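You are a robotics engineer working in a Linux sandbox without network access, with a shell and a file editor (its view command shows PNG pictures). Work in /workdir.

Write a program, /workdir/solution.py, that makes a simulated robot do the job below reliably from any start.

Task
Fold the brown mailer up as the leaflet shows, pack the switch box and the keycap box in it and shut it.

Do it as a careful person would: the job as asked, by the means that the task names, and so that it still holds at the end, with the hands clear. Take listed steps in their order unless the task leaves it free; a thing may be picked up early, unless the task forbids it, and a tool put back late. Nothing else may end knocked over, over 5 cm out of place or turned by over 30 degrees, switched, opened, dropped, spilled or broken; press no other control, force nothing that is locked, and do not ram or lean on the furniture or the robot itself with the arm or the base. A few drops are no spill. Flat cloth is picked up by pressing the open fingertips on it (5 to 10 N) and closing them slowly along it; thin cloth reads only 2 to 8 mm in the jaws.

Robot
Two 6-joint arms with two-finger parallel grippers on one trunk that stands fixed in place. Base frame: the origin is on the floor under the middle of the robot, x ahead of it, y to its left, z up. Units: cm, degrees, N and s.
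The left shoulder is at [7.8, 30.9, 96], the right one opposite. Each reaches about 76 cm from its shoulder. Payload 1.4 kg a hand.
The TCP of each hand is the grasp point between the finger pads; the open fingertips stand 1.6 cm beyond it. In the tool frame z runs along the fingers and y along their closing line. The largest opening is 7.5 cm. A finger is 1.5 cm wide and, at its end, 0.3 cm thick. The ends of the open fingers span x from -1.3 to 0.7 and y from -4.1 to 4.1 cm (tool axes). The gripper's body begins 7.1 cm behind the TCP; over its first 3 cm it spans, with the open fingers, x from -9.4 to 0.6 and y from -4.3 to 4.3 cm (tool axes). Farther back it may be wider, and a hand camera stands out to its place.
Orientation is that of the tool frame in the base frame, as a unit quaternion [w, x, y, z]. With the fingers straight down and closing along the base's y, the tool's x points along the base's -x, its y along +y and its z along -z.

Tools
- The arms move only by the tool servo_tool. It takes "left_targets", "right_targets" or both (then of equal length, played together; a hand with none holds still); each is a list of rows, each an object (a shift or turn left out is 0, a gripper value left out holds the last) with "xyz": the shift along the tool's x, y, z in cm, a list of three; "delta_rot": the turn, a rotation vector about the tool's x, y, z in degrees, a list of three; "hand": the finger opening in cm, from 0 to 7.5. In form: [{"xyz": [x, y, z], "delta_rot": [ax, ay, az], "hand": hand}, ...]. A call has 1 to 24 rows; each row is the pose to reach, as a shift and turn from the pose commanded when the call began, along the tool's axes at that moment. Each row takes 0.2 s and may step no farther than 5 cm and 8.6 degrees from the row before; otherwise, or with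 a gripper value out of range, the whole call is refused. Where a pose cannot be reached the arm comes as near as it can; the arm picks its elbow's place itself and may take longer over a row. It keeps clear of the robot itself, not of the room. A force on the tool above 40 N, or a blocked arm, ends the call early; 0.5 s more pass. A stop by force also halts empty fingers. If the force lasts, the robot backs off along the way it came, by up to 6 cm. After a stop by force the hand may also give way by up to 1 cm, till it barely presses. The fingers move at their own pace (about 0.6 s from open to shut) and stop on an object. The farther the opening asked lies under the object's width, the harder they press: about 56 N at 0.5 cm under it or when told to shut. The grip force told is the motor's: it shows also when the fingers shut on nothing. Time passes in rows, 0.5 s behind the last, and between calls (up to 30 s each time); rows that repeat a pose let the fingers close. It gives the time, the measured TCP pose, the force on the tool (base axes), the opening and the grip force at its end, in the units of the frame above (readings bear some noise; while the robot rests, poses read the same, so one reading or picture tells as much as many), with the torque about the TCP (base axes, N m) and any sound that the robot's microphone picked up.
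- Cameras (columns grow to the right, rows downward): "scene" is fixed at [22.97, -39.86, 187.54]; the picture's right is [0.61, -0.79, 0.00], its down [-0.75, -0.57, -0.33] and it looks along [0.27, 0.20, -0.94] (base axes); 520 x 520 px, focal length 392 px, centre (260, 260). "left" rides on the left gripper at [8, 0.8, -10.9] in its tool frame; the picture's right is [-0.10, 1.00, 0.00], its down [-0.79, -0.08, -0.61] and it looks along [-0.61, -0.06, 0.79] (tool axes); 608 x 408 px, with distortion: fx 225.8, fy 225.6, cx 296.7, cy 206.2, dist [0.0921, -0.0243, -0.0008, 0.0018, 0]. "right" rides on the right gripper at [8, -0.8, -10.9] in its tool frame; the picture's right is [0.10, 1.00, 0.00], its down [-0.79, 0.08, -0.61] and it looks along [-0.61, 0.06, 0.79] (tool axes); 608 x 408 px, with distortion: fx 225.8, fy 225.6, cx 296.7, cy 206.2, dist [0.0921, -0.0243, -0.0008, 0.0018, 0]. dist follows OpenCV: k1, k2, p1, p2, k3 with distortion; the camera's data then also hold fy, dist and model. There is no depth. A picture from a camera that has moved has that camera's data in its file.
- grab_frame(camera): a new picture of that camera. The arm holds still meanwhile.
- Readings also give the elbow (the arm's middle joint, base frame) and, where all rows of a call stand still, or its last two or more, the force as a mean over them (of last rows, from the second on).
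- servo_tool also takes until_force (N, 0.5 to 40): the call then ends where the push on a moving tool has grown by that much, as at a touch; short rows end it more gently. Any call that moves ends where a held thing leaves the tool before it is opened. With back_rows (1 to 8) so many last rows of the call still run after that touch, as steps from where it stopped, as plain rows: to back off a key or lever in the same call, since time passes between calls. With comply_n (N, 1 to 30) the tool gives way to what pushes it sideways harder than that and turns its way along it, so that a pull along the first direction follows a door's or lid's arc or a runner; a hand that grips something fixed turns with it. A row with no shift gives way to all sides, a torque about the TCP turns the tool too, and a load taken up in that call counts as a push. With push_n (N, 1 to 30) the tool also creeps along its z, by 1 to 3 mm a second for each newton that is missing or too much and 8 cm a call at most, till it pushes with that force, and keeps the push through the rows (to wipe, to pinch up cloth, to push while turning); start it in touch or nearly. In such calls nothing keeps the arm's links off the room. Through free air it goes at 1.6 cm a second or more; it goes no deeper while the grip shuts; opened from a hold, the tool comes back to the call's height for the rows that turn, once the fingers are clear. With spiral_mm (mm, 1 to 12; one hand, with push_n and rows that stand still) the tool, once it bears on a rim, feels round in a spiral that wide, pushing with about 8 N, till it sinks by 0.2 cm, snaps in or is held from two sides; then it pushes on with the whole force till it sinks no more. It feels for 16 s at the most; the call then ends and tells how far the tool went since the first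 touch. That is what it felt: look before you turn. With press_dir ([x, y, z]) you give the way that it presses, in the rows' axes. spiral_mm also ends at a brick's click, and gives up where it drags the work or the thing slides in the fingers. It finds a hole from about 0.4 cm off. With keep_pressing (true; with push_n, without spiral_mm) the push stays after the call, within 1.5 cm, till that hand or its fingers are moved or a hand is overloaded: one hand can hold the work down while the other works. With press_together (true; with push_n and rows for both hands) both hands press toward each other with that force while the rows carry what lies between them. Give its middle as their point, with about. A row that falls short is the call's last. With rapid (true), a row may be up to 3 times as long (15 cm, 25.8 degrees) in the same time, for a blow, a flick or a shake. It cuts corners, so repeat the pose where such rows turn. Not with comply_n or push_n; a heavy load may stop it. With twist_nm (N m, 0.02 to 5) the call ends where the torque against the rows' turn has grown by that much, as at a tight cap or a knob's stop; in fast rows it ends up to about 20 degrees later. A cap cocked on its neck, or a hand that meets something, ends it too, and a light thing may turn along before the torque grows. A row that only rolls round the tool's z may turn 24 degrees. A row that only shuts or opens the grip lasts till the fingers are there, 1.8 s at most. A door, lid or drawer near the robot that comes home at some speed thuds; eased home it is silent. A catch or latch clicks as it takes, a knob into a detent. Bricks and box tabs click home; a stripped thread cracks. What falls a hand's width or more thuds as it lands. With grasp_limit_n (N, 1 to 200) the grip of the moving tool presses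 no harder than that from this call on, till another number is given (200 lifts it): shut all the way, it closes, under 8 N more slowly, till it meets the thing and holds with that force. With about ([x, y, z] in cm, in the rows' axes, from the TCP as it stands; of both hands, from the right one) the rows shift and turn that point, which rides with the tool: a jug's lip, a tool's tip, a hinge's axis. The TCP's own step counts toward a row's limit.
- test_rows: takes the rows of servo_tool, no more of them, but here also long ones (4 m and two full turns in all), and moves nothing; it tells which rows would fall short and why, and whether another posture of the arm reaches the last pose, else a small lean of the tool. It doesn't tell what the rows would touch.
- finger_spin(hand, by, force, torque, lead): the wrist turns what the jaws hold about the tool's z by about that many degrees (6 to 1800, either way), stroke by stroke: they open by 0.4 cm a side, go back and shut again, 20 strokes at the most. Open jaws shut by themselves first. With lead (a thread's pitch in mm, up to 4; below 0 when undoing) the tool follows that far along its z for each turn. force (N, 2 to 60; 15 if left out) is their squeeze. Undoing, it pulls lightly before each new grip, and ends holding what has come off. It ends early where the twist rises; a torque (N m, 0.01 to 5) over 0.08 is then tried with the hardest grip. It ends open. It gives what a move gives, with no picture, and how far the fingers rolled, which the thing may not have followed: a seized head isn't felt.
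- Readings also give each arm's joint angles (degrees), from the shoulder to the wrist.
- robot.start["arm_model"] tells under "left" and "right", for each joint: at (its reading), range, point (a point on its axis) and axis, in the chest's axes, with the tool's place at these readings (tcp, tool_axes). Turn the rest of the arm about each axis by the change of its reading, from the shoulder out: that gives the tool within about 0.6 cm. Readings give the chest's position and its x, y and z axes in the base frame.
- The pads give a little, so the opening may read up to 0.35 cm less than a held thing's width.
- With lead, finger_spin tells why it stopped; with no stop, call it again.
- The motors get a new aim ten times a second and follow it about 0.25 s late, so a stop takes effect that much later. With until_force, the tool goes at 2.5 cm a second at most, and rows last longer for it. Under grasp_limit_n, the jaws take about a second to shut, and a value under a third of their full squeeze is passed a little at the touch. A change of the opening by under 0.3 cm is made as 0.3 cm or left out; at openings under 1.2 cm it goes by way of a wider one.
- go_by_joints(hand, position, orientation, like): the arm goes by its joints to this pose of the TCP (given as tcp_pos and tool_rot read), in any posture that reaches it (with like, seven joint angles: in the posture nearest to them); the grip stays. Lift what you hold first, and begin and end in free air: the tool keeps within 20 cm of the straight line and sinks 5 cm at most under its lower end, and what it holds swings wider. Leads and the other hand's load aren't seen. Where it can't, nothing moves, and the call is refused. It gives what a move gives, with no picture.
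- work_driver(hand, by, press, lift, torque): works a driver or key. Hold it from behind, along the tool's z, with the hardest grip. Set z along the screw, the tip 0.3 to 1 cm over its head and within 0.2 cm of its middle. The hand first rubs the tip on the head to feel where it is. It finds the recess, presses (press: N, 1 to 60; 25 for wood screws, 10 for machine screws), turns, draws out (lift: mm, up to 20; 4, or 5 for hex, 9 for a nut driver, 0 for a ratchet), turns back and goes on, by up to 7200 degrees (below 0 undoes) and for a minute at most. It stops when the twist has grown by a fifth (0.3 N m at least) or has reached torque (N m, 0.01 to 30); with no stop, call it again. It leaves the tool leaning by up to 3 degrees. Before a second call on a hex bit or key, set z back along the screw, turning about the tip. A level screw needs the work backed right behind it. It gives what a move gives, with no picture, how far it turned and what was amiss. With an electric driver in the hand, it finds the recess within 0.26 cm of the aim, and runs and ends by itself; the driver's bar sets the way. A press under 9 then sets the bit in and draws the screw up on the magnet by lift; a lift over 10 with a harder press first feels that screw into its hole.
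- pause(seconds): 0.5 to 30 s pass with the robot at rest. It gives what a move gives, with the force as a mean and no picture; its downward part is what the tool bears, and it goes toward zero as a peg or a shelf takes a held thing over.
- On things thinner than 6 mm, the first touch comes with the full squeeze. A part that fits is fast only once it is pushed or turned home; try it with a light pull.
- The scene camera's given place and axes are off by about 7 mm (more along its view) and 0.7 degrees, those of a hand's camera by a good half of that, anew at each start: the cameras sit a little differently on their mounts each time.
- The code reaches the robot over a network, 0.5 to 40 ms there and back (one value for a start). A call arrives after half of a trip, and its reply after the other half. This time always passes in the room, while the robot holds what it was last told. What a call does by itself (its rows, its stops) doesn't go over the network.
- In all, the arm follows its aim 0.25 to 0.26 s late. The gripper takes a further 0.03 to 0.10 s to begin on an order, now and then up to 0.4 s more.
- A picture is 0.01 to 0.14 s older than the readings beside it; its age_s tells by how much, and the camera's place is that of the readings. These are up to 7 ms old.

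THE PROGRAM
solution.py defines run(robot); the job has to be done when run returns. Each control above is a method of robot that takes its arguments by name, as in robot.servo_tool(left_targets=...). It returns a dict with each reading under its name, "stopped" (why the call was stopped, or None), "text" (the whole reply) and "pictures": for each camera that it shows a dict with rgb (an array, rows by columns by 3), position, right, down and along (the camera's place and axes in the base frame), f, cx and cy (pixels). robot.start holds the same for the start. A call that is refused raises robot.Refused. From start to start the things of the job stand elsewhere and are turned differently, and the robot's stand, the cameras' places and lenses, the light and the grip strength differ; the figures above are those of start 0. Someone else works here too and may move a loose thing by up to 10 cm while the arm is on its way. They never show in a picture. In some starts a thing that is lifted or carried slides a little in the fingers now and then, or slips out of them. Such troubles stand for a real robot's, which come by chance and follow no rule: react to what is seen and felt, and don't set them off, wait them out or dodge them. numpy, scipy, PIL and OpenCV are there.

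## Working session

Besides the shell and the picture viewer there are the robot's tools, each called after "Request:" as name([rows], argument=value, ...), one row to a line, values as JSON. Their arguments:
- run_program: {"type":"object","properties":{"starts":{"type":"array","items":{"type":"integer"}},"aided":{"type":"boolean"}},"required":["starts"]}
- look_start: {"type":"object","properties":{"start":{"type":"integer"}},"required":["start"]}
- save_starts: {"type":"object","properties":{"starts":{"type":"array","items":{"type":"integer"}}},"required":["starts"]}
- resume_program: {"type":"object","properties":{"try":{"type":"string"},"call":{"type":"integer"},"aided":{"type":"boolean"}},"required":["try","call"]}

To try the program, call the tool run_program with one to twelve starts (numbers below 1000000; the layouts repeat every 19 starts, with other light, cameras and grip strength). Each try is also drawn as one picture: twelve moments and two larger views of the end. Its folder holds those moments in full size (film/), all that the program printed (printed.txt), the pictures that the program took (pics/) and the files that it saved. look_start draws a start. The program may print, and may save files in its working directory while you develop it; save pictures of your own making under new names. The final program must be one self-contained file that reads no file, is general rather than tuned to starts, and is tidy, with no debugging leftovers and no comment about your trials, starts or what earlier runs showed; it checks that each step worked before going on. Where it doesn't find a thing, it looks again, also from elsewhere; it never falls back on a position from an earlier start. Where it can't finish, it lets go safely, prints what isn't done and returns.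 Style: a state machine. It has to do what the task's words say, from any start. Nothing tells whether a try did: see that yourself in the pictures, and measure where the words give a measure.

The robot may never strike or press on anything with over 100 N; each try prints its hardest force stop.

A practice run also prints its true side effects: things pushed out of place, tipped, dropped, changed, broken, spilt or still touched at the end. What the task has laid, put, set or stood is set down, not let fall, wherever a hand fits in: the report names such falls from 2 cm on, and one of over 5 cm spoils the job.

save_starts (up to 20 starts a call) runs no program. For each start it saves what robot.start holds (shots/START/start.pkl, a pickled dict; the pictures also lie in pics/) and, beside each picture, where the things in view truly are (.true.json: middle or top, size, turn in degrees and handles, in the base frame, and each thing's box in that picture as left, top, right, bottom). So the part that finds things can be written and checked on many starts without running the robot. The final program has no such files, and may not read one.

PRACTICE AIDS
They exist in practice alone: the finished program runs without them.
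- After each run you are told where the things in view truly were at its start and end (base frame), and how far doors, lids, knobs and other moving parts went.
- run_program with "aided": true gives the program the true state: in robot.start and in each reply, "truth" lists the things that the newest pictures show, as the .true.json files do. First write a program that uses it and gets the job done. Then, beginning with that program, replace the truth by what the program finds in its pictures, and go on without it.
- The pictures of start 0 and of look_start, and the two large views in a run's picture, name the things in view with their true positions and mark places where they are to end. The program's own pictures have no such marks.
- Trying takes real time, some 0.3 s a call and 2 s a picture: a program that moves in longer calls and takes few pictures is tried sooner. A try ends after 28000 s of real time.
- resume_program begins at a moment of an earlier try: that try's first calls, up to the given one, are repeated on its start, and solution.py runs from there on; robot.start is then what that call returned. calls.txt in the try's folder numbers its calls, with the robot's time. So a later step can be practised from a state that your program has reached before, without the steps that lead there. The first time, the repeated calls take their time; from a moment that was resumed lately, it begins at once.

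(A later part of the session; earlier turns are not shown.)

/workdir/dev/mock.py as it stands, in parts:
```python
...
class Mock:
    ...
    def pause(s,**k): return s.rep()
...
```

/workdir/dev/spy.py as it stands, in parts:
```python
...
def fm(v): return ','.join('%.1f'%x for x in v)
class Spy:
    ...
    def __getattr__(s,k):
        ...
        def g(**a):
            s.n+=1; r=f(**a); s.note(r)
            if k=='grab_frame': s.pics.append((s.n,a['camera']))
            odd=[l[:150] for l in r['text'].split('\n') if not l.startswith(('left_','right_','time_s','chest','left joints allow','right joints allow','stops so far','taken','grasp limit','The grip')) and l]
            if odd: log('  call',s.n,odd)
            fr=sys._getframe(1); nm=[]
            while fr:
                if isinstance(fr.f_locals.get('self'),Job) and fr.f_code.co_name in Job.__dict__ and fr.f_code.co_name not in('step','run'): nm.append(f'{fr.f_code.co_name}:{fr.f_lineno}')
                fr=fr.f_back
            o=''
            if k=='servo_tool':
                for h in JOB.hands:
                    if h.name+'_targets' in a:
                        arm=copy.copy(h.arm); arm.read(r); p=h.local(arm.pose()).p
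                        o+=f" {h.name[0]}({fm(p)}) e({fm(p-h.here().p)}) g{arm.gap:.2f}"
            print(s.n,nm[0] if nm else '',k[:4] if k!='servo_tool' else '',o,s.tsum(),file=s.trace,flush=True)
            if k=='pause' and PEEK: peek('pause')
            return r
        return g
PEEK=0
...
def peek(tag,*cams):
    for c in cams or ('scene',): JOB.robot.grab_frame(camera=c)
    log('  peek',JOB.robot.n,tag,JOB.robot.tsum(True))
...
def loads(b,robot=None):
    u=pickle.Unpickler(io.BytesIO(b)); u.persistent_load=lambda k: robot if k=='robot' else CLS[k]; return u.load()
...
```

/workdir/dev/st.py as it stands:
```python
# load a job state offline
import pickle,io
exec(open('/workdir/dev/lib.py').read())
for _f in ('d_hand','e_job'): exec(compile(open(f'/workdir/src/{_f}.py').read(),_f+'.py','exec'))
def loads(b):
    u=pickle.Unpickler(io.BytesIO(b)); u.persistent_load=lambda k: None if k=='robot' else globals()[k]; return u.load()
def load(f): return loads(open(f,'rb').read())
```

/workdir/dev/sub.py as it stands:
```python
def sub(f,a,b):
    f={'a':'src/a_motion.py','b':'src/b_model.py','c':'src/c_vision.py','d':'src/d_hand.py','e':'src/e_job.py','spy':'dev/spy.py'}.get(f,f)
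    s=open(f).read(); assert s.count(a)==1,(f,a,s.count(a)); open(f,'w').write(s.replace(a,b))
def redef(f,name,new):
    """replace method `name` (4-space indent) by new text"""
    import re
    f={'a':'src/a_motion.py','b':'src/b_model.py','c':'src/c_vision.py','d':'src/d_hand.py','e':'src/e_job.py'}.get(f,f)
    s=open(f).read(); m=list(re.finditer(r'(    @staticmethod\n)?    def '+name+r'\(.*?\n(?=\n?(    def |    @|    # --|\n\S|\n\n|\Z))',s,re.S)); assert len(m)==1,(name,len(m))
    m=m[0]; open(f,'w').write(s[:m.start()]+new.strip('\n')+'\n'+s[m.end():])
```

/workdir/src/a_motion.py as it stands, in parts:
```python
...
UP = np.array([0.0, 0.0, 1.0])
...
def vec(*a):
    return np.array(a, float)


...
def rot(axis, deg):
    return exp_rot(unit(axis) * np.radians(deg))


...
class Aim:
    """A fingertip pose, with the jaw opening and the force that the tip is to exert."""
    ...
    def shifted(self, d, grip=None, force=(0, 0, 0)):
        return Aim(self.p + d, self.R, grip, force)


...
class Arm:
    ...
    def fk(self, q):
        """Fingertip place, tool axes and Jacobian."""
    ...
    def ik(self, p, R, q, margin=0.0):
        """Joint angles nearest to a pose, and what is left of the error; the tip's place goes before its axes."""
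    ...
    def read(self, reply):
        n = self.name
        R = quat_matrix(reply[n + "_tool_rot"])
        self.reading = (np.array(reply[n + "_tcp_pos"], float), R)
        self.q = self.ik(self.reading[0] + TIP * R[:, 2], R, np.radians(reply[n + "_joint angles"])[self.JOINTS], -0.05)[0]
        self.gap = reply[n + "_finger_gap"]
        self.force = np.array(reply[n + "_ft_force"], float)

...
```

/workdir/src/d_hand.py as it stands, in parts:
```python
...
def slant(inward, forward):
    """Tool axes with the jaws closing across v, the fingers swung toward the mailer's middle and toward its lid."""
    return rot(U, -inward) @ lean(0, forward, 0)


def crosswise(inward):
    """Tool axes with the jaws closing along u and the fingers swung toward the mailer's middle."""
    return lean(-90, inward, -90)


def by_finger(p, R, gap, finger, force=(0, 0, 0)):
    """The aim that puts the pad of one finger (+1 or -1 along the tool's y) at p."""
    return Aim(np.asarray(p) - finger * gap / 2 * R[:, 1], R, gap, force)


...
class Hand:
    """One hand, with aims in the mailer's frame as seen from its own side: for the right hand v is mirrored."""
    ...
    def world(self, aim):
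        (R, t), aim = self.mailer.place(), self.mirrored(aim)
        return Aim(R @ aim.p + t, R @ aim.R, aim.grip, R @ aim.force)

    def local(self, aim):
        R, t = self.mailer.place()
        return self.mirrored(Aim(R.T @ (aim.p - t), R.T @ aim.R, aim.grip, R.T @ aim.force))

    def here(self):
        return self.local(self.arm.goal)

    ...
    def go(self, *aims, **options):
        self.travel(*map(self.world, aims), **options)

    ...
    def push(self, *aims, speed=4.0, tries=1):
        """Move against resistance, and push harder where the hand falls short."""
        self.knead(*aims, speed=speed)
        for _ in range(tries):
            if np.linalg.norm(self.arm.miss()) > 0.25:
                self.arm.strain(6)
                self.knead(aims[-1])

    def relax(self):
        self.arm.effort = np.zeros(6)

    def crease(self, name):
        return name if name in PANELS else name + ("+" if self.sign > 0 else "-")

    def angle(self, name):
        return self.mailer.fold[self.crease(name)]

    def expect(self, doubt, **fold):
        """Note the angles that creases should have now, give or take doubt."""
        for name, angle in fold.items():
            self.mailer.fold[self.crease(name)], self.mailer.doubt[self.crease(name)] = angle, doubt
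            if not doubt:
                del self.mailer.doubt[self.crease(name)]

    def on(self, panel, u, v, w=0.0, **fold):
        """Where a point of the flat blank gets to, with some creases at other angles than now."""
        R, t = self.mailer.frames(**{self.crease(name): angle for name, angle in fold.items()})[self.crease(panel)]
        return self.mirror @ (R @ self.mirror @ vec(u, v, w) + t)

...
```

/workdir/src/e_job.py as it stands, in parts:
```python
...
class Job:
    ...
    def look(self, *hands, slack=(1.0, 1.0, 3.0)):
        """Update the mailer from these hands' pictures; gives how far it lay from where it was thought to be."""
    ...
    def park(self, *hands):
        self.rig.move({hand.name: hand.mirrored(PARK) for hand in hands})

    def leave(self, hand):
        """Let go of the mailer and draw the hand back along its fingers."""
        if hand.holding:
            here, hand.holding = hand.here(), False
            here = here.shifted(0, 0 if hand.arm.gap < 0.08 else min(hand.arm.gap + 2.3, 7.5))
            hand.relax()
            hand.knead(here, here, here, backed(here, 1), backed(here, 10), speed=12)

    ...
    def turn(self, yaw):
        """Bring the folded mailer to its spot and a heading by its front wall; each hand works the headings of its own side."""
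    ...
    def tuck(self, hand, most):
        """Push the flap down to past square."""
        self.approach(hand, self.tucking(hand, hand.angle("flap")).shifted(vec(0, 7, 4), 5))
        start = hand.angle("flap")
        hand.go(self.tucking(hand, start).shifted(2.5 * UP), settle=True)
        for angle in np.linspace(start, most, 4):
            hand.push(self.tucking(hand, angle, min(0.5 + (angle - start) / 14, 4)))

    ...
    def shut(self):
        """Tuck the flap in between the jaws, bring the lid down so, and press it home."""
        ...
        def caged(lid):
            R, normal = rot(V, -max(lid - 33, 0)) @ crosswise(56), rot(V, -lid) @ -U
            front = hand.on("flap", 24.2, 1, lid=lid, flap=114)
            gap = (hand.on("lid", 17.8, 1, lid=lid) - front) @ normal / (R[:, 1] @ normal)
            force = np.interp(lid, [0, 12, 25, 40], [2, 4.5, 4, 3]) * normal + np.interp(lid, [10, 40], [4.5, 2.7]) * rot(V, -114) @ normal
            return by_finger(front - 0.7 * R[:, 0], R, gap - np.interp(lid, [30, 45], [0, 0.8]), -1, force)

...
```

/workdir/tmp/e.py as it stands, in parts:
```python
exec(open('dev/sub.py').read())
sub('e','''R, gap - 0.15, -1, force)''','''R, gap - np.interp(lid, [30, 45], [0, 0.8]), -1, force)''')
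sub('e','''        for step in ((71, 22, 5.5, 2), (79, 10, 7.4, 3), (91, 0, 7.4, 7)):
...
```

```bash
cd /workdir; dev/tr grab | tail -32 | cut -c1-120; dev/lg 1 'END|FAIL|call|end|late'
```

```text
474 tuck:1503   l(4.3,0.5,20.0) e(0.2,-0.1,0.0) g5.02 M47.2,0.0,-1
475 tuck:1503   l(3.6,0.7,19.6) e(-0.5,0.1,-0.5) g5.02 M47.2,0.0,-1
476 tuck:1505   l(3.9,0.4,17.4) e(-0.2,-0.2,-0.2) g5.02 M47.2,0.0,-1 L=2
478 tuck:1505   l(3.9,0.5,17.3) e(-0.2,-0.1,-0.3) g5.02 M47.2,0.0,-1
480 tuck:1505   l(3.9,0.6,16.6) e(-0.0,0.0,-0.2) g5.02 M47.2,0.0,-1 T=87
482 tuck:1505   l(3.8,0.6,15.7) e(-0.2,-0.0,-0.2) g5.02 M47.2,0.0,-1 T=100
484 tuck:1505   l(3.9,0.7,15.6) e(-0.1,0.1,-0.3) g5.02 M47.2,0.0,-1 T=103
486 tuck:1505   l(4.2,0.7,15.0) e(0.1,0.1,-0.2) g5.02 M47.2,0.0,-1 T=115
488 shut:1537   l(3.2,0.7,14.9) e(-0.5,0.1,-0.5) g3.24 M47.5,0.1,-2 L=5
490 shut:1537   l(3.2,0.8,15.0) e(-0.5,0.2,-0.4) g3.24 M47.5,0.2,-2 T=114
492 shut:1537   l(2.2,0.8,14.6) e(-0.1,0.2,-0.1) g3.24 M47.5,0.2,-2 L=10
494 shut:1537   l(2.2,0.8,14.6) e(-0.2,0.2,-0.1) g3.24 M47.5,0.2,-2
496 shut:1537   l(1.7,0.8,14.3) e(0.6,0.2,0.5) g3.24 M47.5,0.2,-2 L=14
498 shut:1537   l(1.5,0.7,14.2) e(0.3,0.1,0.3) g3.24 M47.5,0.2,-2
500 shut:1537   l(0.9,0.7,13.4) e(0.8,0.1,0.7) g3.70 M47.4,0.2,-2 T=116 L=18
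502 shut:1537   l(-0.1,0.6,12.8) e(-0.2,0.0,0.0) g3.65 M47.5,0.2,-2 T=110 L=28
504 shut:1537   l(-0.8,0.6,12.1) e(0.2,-0.0,0.4) g3.17 M47.4,0.2,-2 T=116 L=36
506 shut:1537   l(-1.0,0.6,11.9) e(0.0,-0.0,0.2) g3.12 M47.4,0.1,-2 L=38
508 shut:1537   l(-2.2,0.3,10.4) e(-0.2,-0.3,-0.1) g3.12 M48.0,-0.3,-2 T=100 L=57
509 shut:1537   l(-2.2,0.8,10.2) e(-0.1,0.2,-0.3) g2.86 M48.1,0.0,-2
511 shut:1537   l(-2.2,0.8,10.2) e(-0.1,0.2,-0.3) g2.86 M48.1,0.0,-2
513 shut:1537   l(-2.9,0.7,9.0) e(-0.2,0.1,-0.2) g2.86 M48.2,0.1,-2 T=94 L=66
515 shut:1537   l(-3.0,0.7,9.0) e(-0.3,0.1,-0.3) g2.86 M48.2,0.1,-2
517 shut:1537   l(-3.1,0.8,7.8) e(0.1,0.2,-0.1) g2.83 M48.8,0.1,-3 T=87 L=74
519 shut:1540   l(-4.1,1.0,6.8) e(-0.6,0.4,-1.0) g4.63 M48.5,0.2,-1 T=76 L=80
521 shut:1540   l(-4.9,0.9,6.7) e(-0.5,0.3,-0.8) g6.05 M48.7,0.2,-1 T=74
523 shut:1540   l(-5.3,0.8,6.8) e(-0.1,0.1,-0.4) g7.46 M48.7,0.2,-1 T=68
525 shut:1540   l(-4.2,0.7,6.7) e(1.1,0.1,0.1) g7.46 M48.7,0.2,-1 T=62
527 shut:1541 paus  M48.7,0.2,-1
528 shut:1543   l(-6.1,14.0,14.0) e(-0.1,-0.0,0.0) g6.96 M48.6,0.3,-2 L=52
532 park:889   l(-15.8,34.0,22.0) e(-0.2,0.0,0.0) g7.49 M48.6,0.3,-2
533  paus  M48.6,0.3,-2
#### runs/089_start14
  call 508 ['stopped in row 3 (left hand): the held thing left the tool; the commanded pose is now the measured one']| peek 531 end M48.6,0.3,-2 B=91 T=62 F=91 fe+=90 fe-=90 i+=100 i-=100 L=52 o+=90 w+=100 w-=100| peek 534 late M48.6,0.3,-2 fe+=90 fe-=90 i+=100 i-=100 o+=90 o-=90 w+=100 w-=100
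END 534 M48.6,0.3,-2 fe+=90 fe-=90 i+=100 i-=100 o+=90 o-=90 w+=100 w-=100 swi 48.5,0.6,75.1 key 48.7,0.0,76.8|
```

```bash
cd /workdir; cat > tmp/ed.py <<'E'
exec(open('dev/sub.py').read())
sub('e',"gap - np.interp(lid, [30, 45], [0, 0.8])","gap - 0.15")
E
python3 tmp/ed.py
cat > tmp/x.py <<'E'
def XP(J):
    k=Hand.knead
    def knead(h,*a,**kw): k(h,*a,**kw); peek('p')
    Hand.knead=knead
    J.shut(); peek('end','left','scene'); J.robot.pause(seconds=30); peek('late','left','scene')
E
dev/mk 1 "" runs/083_start14/st487.st tmp/x.py; tail -3 runs/083_start14/log.txt | cut -c1-200
```

```text
  look 487 l q0.90 d-0.3,0.7,-3.1! T117/104!
== shut call 487 t780 M48.0,0.2,1 B=90 T=104 F=90 fe-=90 i-=101 o+=90 o-=90 w+=101 w-=101
END 488 M45.4,-2.5,-1 T=104 fe+=90 fe-=89 i-=100 o+=90 o-=90 w+=100 w-=100 swi 45.6,-1.9,75.1 key 45.8,-2.4,76.8
```

Request:
resume_program(try="083_start14", call=487, aided=true)

```text
start 14: the program ran to its end; ended at 861 s after 72 calls; force stops 0; side effects: none; picture: runs/090_start14/film.png
truly, at the start (base frame, cm): brown mailer middle [36.1, 0.4, 74.1], turned -77.0 degrees; switch box middle [42.2, 24.4, 74.8], turned -14.0 degrees; brown mailer inside top [36.5, 0.5, 74.3], turned -77.0 degrees; keycap box middle [35.9, -25.5, 74.8], turned -23.0 degrees; brown mailer right front ear middle [30.9, -11.9, 74.1], turned to -0.0 degrees (shut 90.0, open 0.0); brown mailer left inner wall middle [31.9, 18.0, 74.1], turned to -0.0 degrees (shut 90.0, open 0.0); brown mailer left wall top middle [32.6, 15.0, 74.1], turned to -0.0 degrees (shut 90.0, open 0.0); brown mailer left outer wall middle [33.4, 11.8, 74.1], turned to -0.0 degrees (shut 90.0, open 0.0); brown mailer right outer wall middle [38.8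, -11.0, 74.1], turned to -0.0 degrees (shut 90.0, open 0.0); brown mailer left back ear middle [41.3, 12.7, 74.1], turned to 0.0 degrees (shut 90.0, open 0.0); brown mailer right wall top middle [39.6, -14.2, 74.1], turned to -0.0 degrees (shut 90.0, open 0.0); brown mailer right inner wall middle [40.3, -17.2, 74.1], turned to -0.0 degrees (shut 90.0, open 0.0); brown mailer front wall middle [28.3, -1.5, 74.1], turned to 0.0 degrees (shut 90.0, open 0.0); brown mailer left front ear middle [25.9, 9.0, 74.1], turned to -0.0 degrees (shut 90.0, open 0.0); brown mailer left lid wing middle [49.3, 13.7, 74.1], turned to 0.0 degrees (shut 90.0, open 0.0); brown mailer right back ear middle [46.3, -8.2, 74.1], turned to 0.0 degrees (shut 90.0, open 0.0)
truly, at the end (base frame, cm): brown mailer middle [47.5, 0.3, 74.1], turned -91.0 degrees; switch box middle [47.6, 0.5, 75.1], turned -91.0 degrees; keycap box middle [47.8, 0.0, 76.8], turned 89.0 degrees; brown mailer left lid wing middle [47.3, 7.7, 80.9], turned to 100.6 degrees (shut 90.0, open 0.0); brown mailer left wall top middle [47.7, 8.9, 80.0], turned to 78.5 degrees (shut 90.0, open 0.0); brown mailer left front ear middle [44.7, 8.9, 76.9], turned to 89.5 degrees (shut 90.0, open 0.0); brown mailer left outer wall middle [47.7, 9.2, 77.1], turned to 89.6 degrees (shut 90.0, open 0.0); brown mailer left inner wall middle [47.6, 8.5, 77.3], turned to 100.6 degrees (shut 90.0, open 0.0); brown mailer tuck flap middle [43.3, 0.4, 82.9], turned to 103.8 degrees (shut 90.0, open 0.0); brown mailer lid middle [48.3, 0.3, 82.6], turned to 56.2 degrees (shut 90.0, open 0.0); brown mailer front wall middle [42.3, 0.4, 77.0], turned to 89.5 degrees (shut 90.0, open 0.0); brown mailer back wall middle [52.6, 0.2, 77.1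], turned to 91.2 degrees (shut 90.0, open 0.0); brown mailer right lid wing middle [47.1, -7.0, 80.9], turned to 100.5 degrees (shut 90.0, open 0.0); brown mailer right wall top middle [47.4, -8.2, 80.0], turned to 79.3 degrees (shut 90.0, open 0.0); brown mailer right inner wall middle [47.4, -7.8, 77.3], turned to 99.9 degrees (shut 90.0, open 0.0); brown mailer right outer wall middle [47.4, -8.5, 77.1], turned to 89.6 degrees (shut 90.0, open 0.0)
truly, parts that move: brown mailer right front ear turns from 90 (shut) to 0 (open) degrees: -0 at the start, -0 to 89.5 on the way, 89.4 at the end; brown mailer left inner wall turns from 90 (shut) to 0 (open) degrees: -0 at the start, -0 to 100.6 on the way, 100.6 at the end; brown mailer left wall top turns from 90 (shut) to 0 (open) degrees: -0 at the start, -0 to 78.6 on the way, 78.5 at the end; brown mailer left outer wall turns from 90 (shut) to 0 (open) degrees: -0 at the start, -0 to 89.6 on the way, 89.6 at the end; brown mailer right outer wall turns from 90 (shut) to 0 (open) degrees: -0 at the start, -0 to 89.8 on the way, 89.6 at the end; brown mailer left back ear turns from 90 (shut) to 0 (open) degrees: 0 at the start, 0 to 0 on the way, 0 at the end; brown mailer right wall top turns from 90 (shut) to 0 (open) degrees: -0 at the start, -0 to 79.8 on the way, 79.3 at the end; brown mailer right inner wall turns from 90 (shut) to 0 (open) degrees: -0 at the start, -0 to 100.6 on the way, 99.9 at the end
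```

```bash
cd /workdir; dev/tr grab | tail -30 | cut -c1-120; dev/lg 1 'END|FAIL|call|end|late'
```

```text
498 tuck:1505   l(3.9,0.5,15.5) e(-0.1,-0.1,-0.2) g4.97 M47.5,0.1,-1 T=108
500 tuck:1505   l(3.8,0.6,14.9) e(-0.3,-0.0,-0.5) g4.94 M47.5,0.1,-1 T=114
502 tuck:1505   l(3.9,0.6,15.0) e(-0.2,0.0,-0.5) g4.97 M47.5,0.1,-1
504 tuck:1505   l(4.0,0.7,15.0) e(-0.1,0.1,-0.3) g4.97 M47.5,0.1,-1
506 tuck:1505   l(4.1,0.7,15.1) e(-0.0,0.1,-0.2) g4.97 M47.5,0.1,-1
508 tuck:1505   l(4.5,0.6,15.2) e(0.3,-0.0,0.1) g4.97 M47.5,0.1,-1
510 tuck:1505   l(4.5,0.6,15.1) e(0.3,-0.0,0.0) g4.97 M47.5,0.1,-1 T=116
512 shut:1537   l(3.3,0.6,14.9) e(-0.4,-0.0,-0.4) g3.07 M47.8,0.1,-2 L=5
514 shut:1537   l(3.3,0.7,14.9) e(-0.4,0.1,-0.4) g3.07 M47.8,0.1,-2
516 shut:1537   l(1.9,0.8,14.5) e(-0.3,0.2,-0.2) g3.07 M47.5,0.3,-1 L=10
518 shut:1537   l(1.9,0.8,14.5) e(-0.3,0.2,-0.2) g3.07 M47.5,0.3,-1
520 shut:1537   l(1.5,0.8,14.3) e(0.5,0.2,0.5) g3.07 M47.5,0.3,-1 L=13
522 shut:1537   l(1.3,0.8,14.1) e(0.2,0.1,0.3) g3.10 M47.5,0.3,-1 L=15
524 shut:1537   l(0.7,0.7,13.7) e(0.7,0.1,1.0) g3.53 M47.3,0.3,-1 L=16
526 shut:1537   l(0.6,0.7,13.6) e(0.5,0.1,0.9) g3.53 M47.3,0.2,-1
528 shut:1537   l(-0.5,0.3,12.7) e(0.4,-0.3,1.0) g3.55 M47.3,-0.2,-1 L=27
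530 shut:1537   l(-0.6,0.3,12.5) e(0.3,-0.3,0.8) g3.55 M47.3,-0.2,-1
532 shut:1537   l(-2.1,0.2,10.6) e(-0.4,-0.4,0.0) g3.53 M47.3,-0.2,-1 L=47
534 shut:1537   l(-2.1,0.3,10.5) e(-0.4,-0.3,-0.1) g3.53 M47.3,-0.2,-1
536 shut:1537   l(-2.7,0.3,9.1) e(-0.3,-0.3,-0.2) g3.53 M47.5,-0.2,-1 L=59
538 shut:1537   l(-2.6,0.4,9.1) e(-0.2,-0.2,-0.2) g3.53 M47.5,-0.2,-1
540 shut:1537   l(-2.5,1.0,7.7) e(0.4,0.4,-0.4) g3.50 M48.2,0.4,-2 L=69
542 shut:1537   l(-2.6,0.9,7.7) e(0.2,0.3,-0.4) g3.53 M48.2,0.4,-2
544 shut:1540   l(-3.6,0.8,7.3) e(-0.1,0.2,-0.4) g4.63 M47.6,0.3,-1 T=104 L=72
546 shut:1540   l(-4.2,0.8,7.3) e(0.2,0.2,-0.1) g6.05 M47.5,0.3,-1
548 shut:1540   l(-5.6,1.0,6.5) e(-0.4,0.4,-0.7) g7.44 M47.5,0.3,-1 L=86
550 shut:1540   l(-5.0,0.9,6.1) e(0.3,0.3,-0.5) g7.44 M47.5,0.3,-1 L=92
552 shut:1541 paus  M47.5,0.3,-1
553 shut:1543   l(-6.0,14.0,13.9) e(0.0,0.0,-0.1) g7.03 M47.5,0.3,-1 L=56
557  paus  M47.5,0.3,-1
#### runs/090_start14
  peek 556 end M47.5,0.3,-1 B=91 T=104 F=90 fe+=90 fe-=89 i+=101 i-=100 L=56 o+=90 w+=101 w-=100| peek 559 late M47.5,0.3,-1 B=91 T=104 F=90 fe+=90 fe-=89 i+=101 i-=100 L=56 o+=90 w+=101 w-=100
END 559 M47.5,0.3,-1 B=91 T=104 F=90 fe+=90 fe-=89 i+=101 i-=100 L=56 o+=90 w+=101 w-=100 swi 47.6,0.5,75.1 key 47.8,0.0,76.8|
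```

```bash
cd /workdir; cat tmp/c4.py | head -30; cat > tmp/ed.py <<'E'
exec(open('dev/sub.py').read())
redef('e','shut','''
    @staticmethod
    def cage(hand, lid, behind, ahead, flap=114, torque=20):
        """The aim of a hand with one fingertip on the lid and the other on the flap, each so far from its crease."""
        back, front = hand.on("lid", 11 + behind, 1, lid=lid), hand.on("flap", 20.93 + ahead, 1, lid=lid, flap=flap)
        du, _, dz = back - front
        R = rot(V, np.degrees(np.arctan2(-dz, du))) @ crosswise(56)
        force = rot(V, -lid) @ (torque / behind * -U + rot(V, -flap) @ -U * np.interp(flap, [95, 114], [0, 3.3]))
        return by_finger(back - 0.7 * R[:, 0], R, min(np.hypot(du, dz), 7.5), 1, force)

    def shut(self):
        """Tuck the flap in with one finger while the other brings the lid down, and press it home."""
        hand = self.left
        self.leave(self.right)
        self.turn(0)
        self.park(self.right)
        self.tuck(hand, 112)
        for lid, behind, ahead, torque in ((2, 8.4, 3.7, 18), (12, 7.4, 3.6, 37), (22, 6.3, 3.5, 32), (33, 5, 3.5, 24), (44, 3.5, 3.5, 20),
                                           (52, 3.6, 3.5, 20), (58, 3.9, 3.5, 20), (64, 4.2, 3.2, 20), (70, 4.5, 2.6, 20)):
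            hand.push(self.cage(hand, lid, behind, ahead, torque=torque), speed=3)
        hand.relax()
        R = crosswise(56)
        for lid, gap, force in ((72, 6.6, 4), (80, 7.4, 5), (92, 7.4, 9)):
            hand.knead(by_finger(hand.on("lid", 15.6, 1, lid=lid) - 0.7 * R[:, 0], R, gap, 1, -force * UP), speed=3)
        self.robot.pause(seconds=10)
        hand.expect(15, lid=90, flap=88)
        hand.go(hand.here().shifted(vec(0, 3, 6)), Aim((-6, 14, 14), slant(25, 25), 7))
        self.look(hand)
''')
E
python3 tmp/ed.py; dev/mk 1 "" runs/086_start14/st465.st tmp/x.py
cat > tmp/t.py <<'E'
import sys; sys.path.insert(0,'.')
import numpy as np, solution as S
J,n,T=S.loads(S.STATE)
h=J.left
for lid, behind, ahead, torque in ((2, 8.4, 3.7, 18), (12, 7.4, 3.6, 37), (22, 6.3, 3.5, 32), (33, 5, 3.5, 24), (44, 3.5, 3.5, 20),(52, 3.6, 3.5, 20), (58, 3.9, 3.5, 20), (64, 4.2, 3.2, 20), (70, 4.5, 2.6, 20)):
    a=J.cage(h,lid,behind,ahead,torque=torque); w=h.world(a); q,e=h.arm.ik(w.p,w.R,h.arm.q)
    print(lid,a.p,'gap %.2f'%a.grip,'pitch %.0f'%np.degrees(np.arctan2(-a.R[2,1],a.R[0,1])),a.force,np.degrees(q),'%.2f'%e)
print(np.degrees(h.arm.limits).T)
E
python3 tmp/t.py
```

```text
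exec(open('/workdir/dev/st.py').read())
J,_,_=load('/workdir/runs/071_start14/st438.st')
def q(hand,aim):
    a=hand.world(aim); arm=hand.arm
    q0=arm.ik(hand.mirrored(PARK).p,hand.mirrored(PARK).R,arm.q)[0]
    q,e=arm.ik(a.p,a.R,q0,np.radians(5)); q,e=arm.ik(a.p,a.R,q,np.radians(5)); return np.degrees(q).round().astype(int).tolist(),round(e,1)
if __name__=='__main__':
  for yaw in (0,20,35):
    for hand in (J.left,):
      J.mailer.pose=vec(47,0,hand.sign*yaw)
      for inw in (25,42,58):
        print('yaw',yaw,'in',inw,'top',q(hand,Aim((4,3,21),crosswise(inw))),'sq',q(hand,Aim((4,3,13),crosswise(inw))), 'cage',[q(hand,Aim((-1,1.5,9),rot(V,-p)@crosswise(inw))) for p in (-10,15,30)])
2 [ 3.3  0.6 15. ] gap 3.59 pitch 1 [-0.7  0.  -3. ] [ 21.   41.   77.7  35.3  38.5 -56.8] 0.00
12 [ 2.1  0.6 14.1] gap 3.70 pitch 7 [-3.   0.  -3.7] [ 20.9  43.6  75.1  40.3  36.4 -55.5] 0.00
22 [ 1.1  0.6 12.9] gap 4.14 pitch 13 [-2.3  0.  -4.2] [ 20.7  46.5  72.8  44.3  34.6 -54.7] 0.00
33 [ 0.4  0.6 11.5] gap 4.99 pitch 14 [-1.3  0.  -4.4] [ 20.9  46.8  75.7  41.9  34.2 -54.2] 0.00
44 [0.  0.6 9.9] gap 6.17 pitch 13 [-1.1  0.  -5.2] [ 21.2  46.3  80.5  36.1  34.8 -53.9] 0.00
52 [-0.5  0.6  9.2] gap 6.09 pitch 4 [-0.2  0.  -5.2] [ 22.3  40.3  93.3  21.3  38.  -54. ] 0.00
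58 [-1.   0.6  8.6] gap 5.84 pitch -3 [ 0.6  0.  -4.8] [ 23.5  36.1 103.2   9.   41.  -54.5] 0.00
64 [-1.3  0.6  8.2] gap 5.54 pitch -8 [ 1.2  0.  -4.4] [ 24.3  34.1 109.1   1.1  43.  -55.1] 0.00
70 [-1.6  0.6  7.9] gap 5.20 pitch -9 [ 1.8  0.  -3.9] [ 24.6  33.6 111.4  -2.   43.7 -55.1] 0.00
[[-148.  -88.    2.  -88.    2. -118.]
 [ 173.  118.  175.   88.  178.  118.]]
```

Request:
resume_program(try="086_start14", call=465, aided=true)

```text
start 14: the program ran to its end; ended at 847 s after 73 calls; force stops 0; side effects: none; picture: runs/091_start14/film.png
truly, at the start (base frame, cm): brown mailer middle [36.1, 0.4, 74.1], turned -77.0 degrees; switch box middle [42.2, 24.4, 74.8], turned -14.0 degrees; brown mailer inside top [36.5, 0.5, 74.3], turned -77.0 degrees; keycap box middle [35.9, -25.5, 74.8], turned -23.0 degrees; brown mailer right front ear middle [30.9, -11.9, 74.1], turned to -0.0 degrees (shut 90.0, open 0.0); brown mailer left inner wall middle [31.9, 18.0, 74.1], turned to -0.0 degrees (shut 90.0, open 0.0); brown mailer left wall top middle [32.6, 15.0, 74.1], turned to -0.0 degrees (shut 90.0, open 0.0); brown mailer left outer wall middle [33.4, 11.8, 74.1], turned to -0.0 degrees (shut 90.0, open 0.0); brown mailer right outer wall middle [38.8, -11.0, 74.1], turned to -0.0 degrees (shut 90.0, open 0.0); brown mailer left back ear middle [41.3, 12.7, 74.1], turned to 0.0 degrees (shut 90.0, open 0.0); brown mailer right wall top middle [39.6, -14.2, 74.1], turned to -0.0 degrees (shut 90.0, open 0.0); brown mailer right inner wall middle [40.3, -17.2, 74.1], turned to -0.0 degrees (shut 90.0, open 0.0); brown mailer front wall middle [28.3, -1.5, 74.1], turned to 0.0 degrees (shut 90.0, open 0.0); brown mailer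 left front ear middle [25.9, 9.0, 74.1], turned to -0.0 degrees (shut 90.0, open 0.0); brown mailer left lid wing middle [49.3, 13.7, 74.1], turned to 0.0 degrees (shut 90.0, open 0.0); brown mailer right back ear middle [46.3, -8.2, 74.1], turned to 0.0 degrees (shut 90.0, open 0.0)
truly, at the end (base frame, cm): brown mailer middle [48.1, 0.1, 74.1], turned -91.0 degrees; brown mailer left wall top middle [48.3, 8.6, 80.0], turned to 78.4 degrees (shut 90.0, open 0.0); brown mailer left front ear middle [45.4, 8.7, 76.9], turned to 89.4 degrees (shut 90.0, open 0.0); brown mailer left outer wall middle [48.3, 8.9, 77.1], turned to 89.6 degrees (shut 90.0, open 0.0); brown mailer left inner wall middle [48.3, 8.2, 77.3], turned to 100.7 degrees (shut 90.0, open 0.0); brown mailer left lid wing middle [48.4, 7.4, 77.6], turned to 100.6 degrees (shut 90.0, open 0.0); brown mailer lid middle [48.1, 0.1, 79.7], turned to 91.4 degrees (shut 90.0, open 0.0); brown mailer front wall middle [42.9, 0.2, 77.0], turned to 89.1 degrees (shut 90.0, open 0.0); brown mailer tuck flap middle [43.2, 0.2, 76.9], turned to 88.2 degrees (shut 90.0, open 0.0); brown mailer back wall middle [53.2, 0.0, 77.1], turned to 91.3 degrees (shut 90.0, open 0.0); brown mailer right wall top middle [47.9, -8.4, 80.0], turned to 79.4 degrees (shut 90.0, open 0.0); brown mailer right inner wall middle [47.9, -8.1, 77.3], turned to 99.8 degrees (shut 90.0, open 0.0); brown mailer right outer wall middle [47.9, -8.8, 77.1], turned to 89.6 degrees (shut 90.0, open 0.0); folded teal t-shirt middle [46.4, -52.6, 76.9], turned -89.0 degrees; folded black t-shirt middle [48.1, -52.1, 74.9], turned -91.0 degrees; cleaning caddy middle [43.3, 52.8, 75.2], turned -90.0 degrees
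truly, parts that move: brown mailer right front ear turns from 90 (shut) to 0 (open) degrees: -0 at the start, -0 to 89.5 on the way, 89.4 at the end; brown mailer left inner wall turns from 90 (shut) to 0 (open) degrees: -0 at the start, -0 to 100.7 on the way, 100.7 at the end; brown mailer left wall top turns from 90 (shut) to 0 (open) degrees: -0 at the start, -0 to 78.7 on the way, 78.4 at the end; brown mailer left outer wall turns from 90 (shut) to 0 (open) degrees: -0 at the start, -0 to 89.6 on the way, 89.6 at the end; brown mailer right outer wall turns from 90 (shut) to 0 (open) degrees: -0 at the start, -0 to 90 on the way, 89.6 at the end; brown mailer left back ear turns from 90 (shut) to 0 (open) degrees: 0 at the start, 0 to 0 on the way, 0 at the end; brown mailer right wall top turns from 90 (shut) to 0 (open) degrees: -0 at the start, -0 to 80 on the way, 79.4 at the end; brown mailer right inner wall turns from 90 (shut) to 0 (open) degrees: -0 at the start, -0 to 100.4 on the way, 99.8 at the end
```

```bash
cd /workdir; dev/tr grab | tail -30 | cut -c1-120; dev/lg 1 'END|FAIL|call|end|late'
```

```text
478 tuck:1505   l(3.8,0.6,16.6) e(-0.2,-0.0,-0.1) g5.02 M47.2,0.0,-1 T=85 L=3
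480 tuck:1505   l(3.7,0.6,15.7) e(-0.3,0.0,-0.3) g5.02 M47.2,0.0,-1 T=101
482 tuck:1505   l(3.8,0.7,15.5) e(-0.2,0.1,-0.5) g5.02 M47.2,0.0,-1 T=104
484 tuck:1505   l(4.1,0.8,15.0) e(-0.1,0.2,-0.2) g5.02 M47.2,0.0,-1 T=113
486 tuck:1505   l(4.1,0.8,15.0) e(-0.0,0.2,-0.3) g5.02 M47.2,0.0,-1 T=114
488 shut:1536   l(2.9,0.4,14.8) e(-0.5,-0.2,-0.3) g3.62 M47.2,0.0,-1
490 shut:1536   l(3.0,0.6,14.7) e(-0.4,0.0,-0.3) g3.62 M47.3,0.0,-1
492 shut:1536   l(1.6,0.5,14.2) e(-0.5,-0.1,0.2) g3.65 M47.2,0.0,-1 T=108 L=12
494 shut:1536   l(1.7,0.5,14.2) e(-0.4,-0.1,0.1) g3.62 M47.2,0.0,-1 T=110
496 shut:1536   l(1.6,0.5,13.4) e(0.4,-0.2,0.4) g4.15 M47.2,0.0,-1 T=115
498 shut:1536   l(1.4,0.6,13.0) e(0.2,-0.1,0.1) g4.15 M47.2,0.1,-1
500 shut:1536   l(0.9,0.5,12.1) e(0.5,-0.2,0.6) g5.06 M47.1,0.1,-1 L=16
502 shut:1536   l(0.8,0.5,11.9) e(0.4,-0.1,0.5) g5.06 M47.1,0.1,-1
504 shut:1536   l(0.5,0.6,11.6) e(0.5,-0.0,1.7) g6.17 M47.0,0.1,-1 T=108
506 shut:1536   l(0.5,0.6,11.5) e(0.4,-0.0,1.6) g6.17 M47.0,0.1,-1
508 shut:1536   l(-0.1,0.5,10.8) e(0.4,-0.1,1.7) g5.88 M47.0,0.0,-1 t1 T=112 L=26
510 shut:1536   l(0.0,0.5,10.8) e(0.5,-0.1,1.6) g5.88 M47.1,0.0,-1 t2
512 shut:1536   l(1.0,0.5,9.3) e(2.0,-0.1,0.7) g5.83 M47.5,0.0,-1 t22 L=60
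514 shut:1536   l(0.6,0.4,9.2) e(1.5,-0.2,0.6) g5.88 M47.4,0.0,-1 t19
516 shut:1536   l(-0.9,0.3,8.5) e(0.4,-0.3,0.3) g5.54 M48.4,-0.2,-1 T=106
517 shut:1536   l(-0.8,0.6,8.3) e(0.5,0.0,0.1) g5.57 M48.4,-0.2,-1
519 shut:1536   l(-0.8,0.6,8.4) e(0.5,0.0,0.2) g5.54 M48.4,-0.1,-1
521 shut:1536   l(-0.9,0.7,8.1) e(0.7,0.1,0.3) g5.23 M48.2,-0.1,-1 T=110 L=64
523 shut:1536   l(-1.3,0.7,8.0) e(0.4,0.0,0.1) g5.06 M48.1,0.1,-1 T=111 L=66
525 shut:1540   l(-1.4,0.8,8.1) e(1.0,0.2,-0.1) g6.58 M48.1,0.1,-1 T=105
527 shut:1540   l(-2.7,1.1,6.9) e(0.3,0.5,-0.6) g7.39 M48.1,0.1,-1 T=96 L=84
529 shut:1540   l(-3.0,1.1,6.0) e(0.1,0.5,-0.6) g7.39 M48.1,0.1,-1 T=88 L=91
531 shut:1541 paus  M48.1,0.1,-1
532 shut:1543   l(-6.3,14.1,13.9) e(-0.3,0.1,-0.1) g6.98 M48.1,0.1,-1
536  paus  M48.1,0.1,-1
#### runs/091_start14
  call 516 ['stopped in row 1 (left hand): the held thing left the tool; the commanded pose is now the measured one']| peek 535 end M48.1,0.1,-1 B=91 T=88 F=89 fe+=89 fe-=89 i+=101 i-=100 L=91 o+=90 o-=90 w+=101 w-=100| peek 538 late M48.1,0.1,-1 B=91 T=88 F=89 fe+=89 fe-=89 i+=101 i-=100 L=91 o+=90 o-=90 w+=101 w-=100
END 538 M48.1,0.1,-1 B=91 T=88 F=89 fe+=89 fe-=89 i+=101 i-=100 L=91 o+=90 o-=90 w+=101 w-=100 swi 48.3,0.0,75.1 key 49.1,-0.3,78.3|
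```

```bash
cd /workdir; cat > tmp/ed.py <<'E'
exec(open('dev/sub.py').read())
sub('e','''        for lid, behind, ahead, torque in ((2, 8.4, 3.7, 18), (12, 7.4, 3.6, 37), (22, 6.3, 3.5, 32), (33, 5, 3.5, 24), (44, 3.5, 3.5, 20),
                                           (52, 3.6, 3.5, 20), (58, 3.9, 3.5, 20), (64, 4.2, 3.2, 20), (70, 4.5, 2.6, 20)):
            hand.push(self.cage(hand, lid, behind, ahead, torque=torque), speed=3)
        hand.relax()
''','''        for lid, behind, torque in ((2, 8.8, 18), (11, 8.2, 37), (20, 7.6, 40), (29, 7.1, 36), (38, 6.9, 25)):
            hand.push(self.cage(hand, lid, behind, 3.4, 112, torque), speed=3, tries=1 + (lid > 25))
        hand.relax()
        hand.knead(self.cage(hand, 40, 6.8, 3.4), self.cage(hand, 44, 3.8, 3.5), speed=3)
        for step in ((50, 3.8, 3.5), (57, 4, 3.5), (64, 4.2, 3.2), (70, 4.5, 2.6)):
            hand.push(self.cage(hand, *step), speed=3)
        hand.relax()
''')
E
python3 tmp/ed.py; dev/mk 1 "" runs/086_start14/st465.st tmp/x.py
```

```text
(no output)
```

Request:
resume_program(try="086_start14", call=465, aided=true)

```text
start 14: the program ran to its end; ended at 803 s after 71 calls; force stops 0; side effects: mailer lid is still touched; mailer flap is still touched; picture: runs/092_start14/film.png
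truly, at the start (base frame, cm): brown mailer middle [36.1, 0.4, 74.1], turned -77.0 degrees; switch box middle [42.2, 24.4, 74.8], turned -14.0 degrees; brown mailer inside top [36.5, 0.5, 74.3], turned -77.0 degrees; keycap box middle [35.9, -25.5, 74.8], turned -23.0 degrees; brown mailer right front ear middle [30.9, -11.9, 74.1], turned to -0.0 degrees (shut 90.0, open 0.0); brown mailer left inner wall middle [31.9, 18.0, 74.1], turned to -0.0 degrees (shut 90.0, open 0.0); brown mailer left wall top middle [32.6, 15.0, 74.1], turned to -0.0 degrees (shut 90.0, open 0.0); brown mailer left outer wall middle [33.4, 11.8, 74.1], turned to -0.0 degrees (shut 90.0, open 0.0); brown mailer right outer wall middle [38.8, -11.0, 74.1], turned to -0.0 degrees (shut 90.0, open 0.0); brown mailer left back ear middle [41.3, 12.7, 74.1], turned to 0.0 degrees (shut 90.0, open 0.0); brown mailer right wall top middle [39.6, -14.2, 74.1], turned to -0.0 degrees (shut 90.0, open 0.0); brown mailer right inner wall middle [40.3, -17.2, 74.1], turned to -0.0 degrees (shut 90.0, open 0.0); brown mailer front wall middle [28.3, -1.5, 74.1], turned to 0.0 degrees (shut 90.0, open 0.0); brown mailer left front ear middle [25.9, 9.0, 74.1], turned to -0.0 degrees (shut 90.0, open 0.0); brown mailer left lid wing middle [49.3, 13.7, 74.1], turned to 0.0 degrees (shut 90.0, open 0.0); brown mailer right back ear middle [46.3, -8.2, 74.1], turned to 0.0 degrees (shut 90.0, open 0.0)
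truly, at the end (base frame, cm): brown mailer middle [48.7, -0.7, 74.2], turned -92.0 degrees; switch box middle [48.7, -0.5, 75.2], turned -93.0 degrees; brown mailer inside top [49.1, -0.8, 74.3], turned -92.0 degrees; keycap box middle [48.9, -1.0, 76.9], turned 88.0 degrees; brown mailer tuck flap middle [48.7, -0.7, 89.2], turned to 83.2 degrees (shut 90.0, open 0.0); brown mailer lid middle [52.5, -0.9, 84.8], turned to 14.6 degrees (shut 90.0, open 0.0); brown mailer left lid wing middle [50.8, 6.5, 84.3], turned to 100.7 degrees (shut 90.0, open 0.0); brown mailer left wall top middle [49.0, 7.8, 80.0], turned to 78.7 degrees (shut 90.0, open 0.0); brown mailer right lid wing middle [50.2, -8.1, 84.3], turned to 100.3 degrees (shut 90.0, open 0.0); brown mailer back wall middle [53.8, -1.0, 77.1], turned to 90.3 degrees (shut 90.0, open 0.0); brown mailer left inner wall middle [49.0, 7.4, 77.3], turned to 100.4 degrees (shut 90.0, open 0.0); brown mailer front wall middle [43.5, -0.5, 77.0], turned to 89.8 degrees (shut 90.0, open 0.0); brown mailer left outer wall middle [49.0, 8.1, 77.1], turned to 89.6 degrees (shut 90.0, open 0.0); brown mailer right wall top middle [48.3, -9.3, 80.0], turned to 79.4 degrees (shut 90.0, open 0.0); brown mailer right inner wall middle [48.4, -8.9, 77.3], turned to 99.8 degrees (shut 90.0, open 0.0); brown mailer right outer wall middle [48.3, -9.6, 77.1], turned to 89.6 degrees (shut 90.0, open 0.0)
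truly, parts that move: brown mailer right front ear turns from 90 (shut) to 0 (open) degrees: -0 at the start, -0 to 89.5 on the way, 89.5 at the end; brown mailer left inner wall turns from 90 (shut) to 0 (open) degrees: -0 at the start, -0 to 100.4 on the way, 100.4 at the end; brown mailer left wall top turns from 90 (shut) to 0 (open) degrees: -0 at the start, -0 to 78.7 on the way, 78.7 at the end; brown mailer left outer wall turns from 90 (shut) to 0 (open) degrees: -0 at the start, -0 to 89.6 on the way, 89.6 at the end; brown mailer right outer wall turns from 90 (shut) to 0 (open) degrees: -0 at the start, -0 to 90 on the way, 89.6 at the end; brown mailer left back ear turns from 90 (shut) to 0 (open) degrees: 0 at the start, 0 to 0 on the way, 0 at the end; brown mailer right wall top turns from 90 (shut) to 0 (open) degrees: -0 at the start, -0 to 80 on the way, 79.4 at the end; brown mailer right inner wall turns from 90 (shut) to 0 (open) degrees: -0 at the start, -0 to 100.4 on the way, 99.8 at the end
```

```bash
cd /workdir; dev/tr grab | tail -30 | cut -c1-120; dev/lg 1 'END|FAIL|call|end|late'
```

```text
476 tuck:1505   l(4.0,0.6,17.3) e(-0.1,-0.0,-0.3) g5.02 M47.2,0.0,-2 L=2
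478 tuck:1505   l(4.0,0.6,17.3) e(-0.0,0.0,-0.3) g5.02 M47.2,0.0,-2
480 tuck:1505   l(3.9,0.6,16.8) e(-0.0,0.0,-0.0) g5.02 M47.2,0.0,-2 T=85
482 tuck:1505   l(3.9,0.8,15.9) e(-0.1,0.2,-0.1) g5.02 M47.2,0.0,-2 T=98
484 tuck:1505   l(4.1,0.9,15.0) e(0.0,0.3,-0.2) g5.02 M47.2,0.0,-2 T=113
486 tuck:1505   l(4.1,0.8,15.0) e(0.0,0.2,-0.3) g5.02 M47.2,0.0,-2
488 shut:1535   l(2.7,0.6,15.0) e(-0.7,-0.0,-0.3) g3.34 M47.3,0.0,-1 L=6
490 shut:1535   l(2.8,0.7,15.0) e(-0.7,0.0,-0.4) g3.34 M47.3,0.0,-1
492 shut:1535   l(1.5,0.5,14.7) e(-0.6,-0.1,0.1) g3.34 M47.3,-0.1,-1 T=108 L=12
494 shut:1535   l(1.6,0.5,14.7) e(-0.6,-0.1,0.0) g3.34 M47.3,-0.1,-1
496 shut:1535   l(1.0,0.5,14.2) e(-0.0,-0.1,0.4) g3.65 M47.3,-0.1,-1 L=15
498 shut:1535   l(0.9,0.5,14.0) e(-0.1,-0.1,0.2) g3.67 M47.3,-0.1,-1
500 shut:1535   l(0.3,0.5,13.1) e(0.2,-0.1,0.2) g3.74 M47.1,0.0,-1 T=116 L=21
502 shut:1535   l(0.2,0.6,13.0) e(0.1,-0.1,0.1) g3.77 M47.1,0.0,-1
504 shut:1535   l(-0.5,0.6,12.4) e(0.3,-0.0,0.5) g3.77 M47.1,0.0,-1 L=28
506 shut:1535   l(-0.6,0.6,12.3) e(0.2,-0.0,0.4) g3.77 M47.1,0.0,-1
508 shut:1535   l(-0.7,0.6,12.3) e(0.2,-0.0,0.4) g3.77 M47.1,0.0,-1
510 shut:1537   l(1.9,0.7,11.8) e(2.0,0.1,1.8) g5.76 M47.0,0.0,-1 t5 T=101 L=11
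512 shut:1539   l(1.2,0.6,11.7) e(1.7,-0.0,2.2) g5.76 M47.0,0.0,-1 t3 L=13
514 shut:1539   l(1.2,0.5,11.5) e(1.7,-0.2,2.1) g5.78 M47.1,-0.1,-1 t6 L=17
516 shut:1539   l(1.1,0.4,10.9) e(2.1,-0.2,2.1) g5.81 M47.2,-0.1,-1 t13 L=33
518 shut:1539   l(0.8,0.4,10.8) e(1.8,-0.2,2.0) g5.81 M47.2,-0.1,-1 t13
520 shut:1539   l(0.6,0.3,10.4) e(1.9,-0.3,2.2) g5.64 M47.2,-0.1,0 t12 T=101 L=36
522 shut:1539   l(0.4,0.3,10.4) e(1.7,-0.3,2.2) g5.64 M47.2,-0.1,0 t10 L=34
524 shut:1539   l(1.3,0.1,11.3) e(2.9,-0.5,3.5) g5.23 M47.8,-0.3,-1 T=99 L=17
525 shut:1539   l(0.8,0.1,10.7) e(2.5,-0.5,2.8) g5.28 M47.8,-0.3,-1 L=19
527 shut:1539   l(0.7,0.1,10.5) e(2.3,-0.5,2.7) g5.28 M47.8,-0.3,-1 t1
529 shut:1543   l(0.9,0.1,11.1) e(3.3,-0.5,2.9) g6.60 M47.8,-0.3,-1 t1 T=86 L=13
531 shut:1543   l(0.5,0.1,10.9) e(3.5,-0.6,3.4) g7.42 M47.8,-0.3,-1 t2 L=16
533 shut:1543   l(2.4,-0.2,11.3) e(5.5,-0.8,4.7) g7.39 M48.7,-0.7,-2 T=83
#### runs/092_start14
  call 524 ['stopped in row 1 (left hand): the held thing left the tool; the commanded pose is now the measured one']| call 533 ['stopped in row 2 (left hand): the arm was blocked (hand on something outside); the commanded pose is now the measured one']
FAIL 533 Blocked stopped in row 2 (left hand): the arm was blocked (hand on something outside); the commanded pose is now the measured one ['knead:784', 'go:778', 'travel:773', 'move:210', 'send:227'] M48.7,-0.7,-2 B=90 T=83 F=90 fe-=90 i+=100 i-=100 L=14 o-=9|
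```

```bash
cd /workdir; cat > tmp/ed.py <<'E'
exec(open('dev/sub.py').read())
sub('spy','''g{arm.gap:.2f}"''','''g{arm.gap:.2f}"
                        if FORCE:
                            Jm=arm.fk(arm.q)[2][:3]; w=1/(arm.STIFFNESS*arm.PLAY)
                            f=np.linalg.lstsq(Jm.T*w[:,None],w*arm.STIFFNESS*(arm.q_goal-arm.q+arm.effort),rcond=None)[0]+arm.goal.force
                            o+=f" f({fm(h.local(Aim(p,np.eye(3),0,f)).force)})"''')
sub('spy','PEEK=0\n','PEEK=0; FORCE=1\n')
redef('e','cage','''
    @staticmethod
    def cage(hand, lid, behind, ahead, torque):
        """The aim of a hand with one fingertip on the lid and the other on the tucked flap, each so far from its crease."""
        back, front = hand.on("lid", 11 + behind, 1, lid=lid), hand.on("flap", 20.93 + ahead, 1, lid=lid, flap=114)
        du, _, dz = back - front
        R = rot(V, np.degrees(np.arctan2(-dz, du))) @ crosswise(56)
        force = rot(V, -lid) @ (torque / behind * -U + 4 * rot(V, -114) @ -U)
        return by_finger(back - 0.7 * R[:, 0], R, np.hypot(du, dz), 1, force)
''')
s=open('src/e_job.py').read()
a=s.index('        for lid, behind, torque in ((2, 8.8, 18)'); b=s.index('        self.robot.pause(seconds=10)\n        hand.expect(15, lid=90')
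s=s[:a]+'''        rest = hand.angle("lid")
        for lid in np.linspace(rest, 69, 2 + int((69 - rest) / 10)):
            behind = min(np.interp(lid, [0, 33, 66], [8.8, 6.8, 6.2]), np.interp(rest, [20, 45], [9, 4.2]))
            hand.push(self.cage(hand, lid, behind, np.interp(lid, [58, 69], [3.5, 2.9]), min(8 + 2.5 * (lid - rest), 44)), speed=3)
        hand.relax()
        for lid, pitch, gap, force in ((72, -20, 5.4, 7), (80, -10, 7.4, 7), (92, 0, 7.4, 9)):
            R = rot(V, pitch) @ crosswise(56)
            hand.knead(by_finger(hand.on("lid", 11 + behind, 1, lid=lid) - 0.7 * R[:, 0], R, gap, 1, -force * UP), speed=3)
'''+s[b:]
open('src/e_job.py','w').write(s)
E
python3 tmp/ed.py; dev/mk 1 "" runs/086_start14/st465.st tmp/x.py
```

```text
(no output)
```

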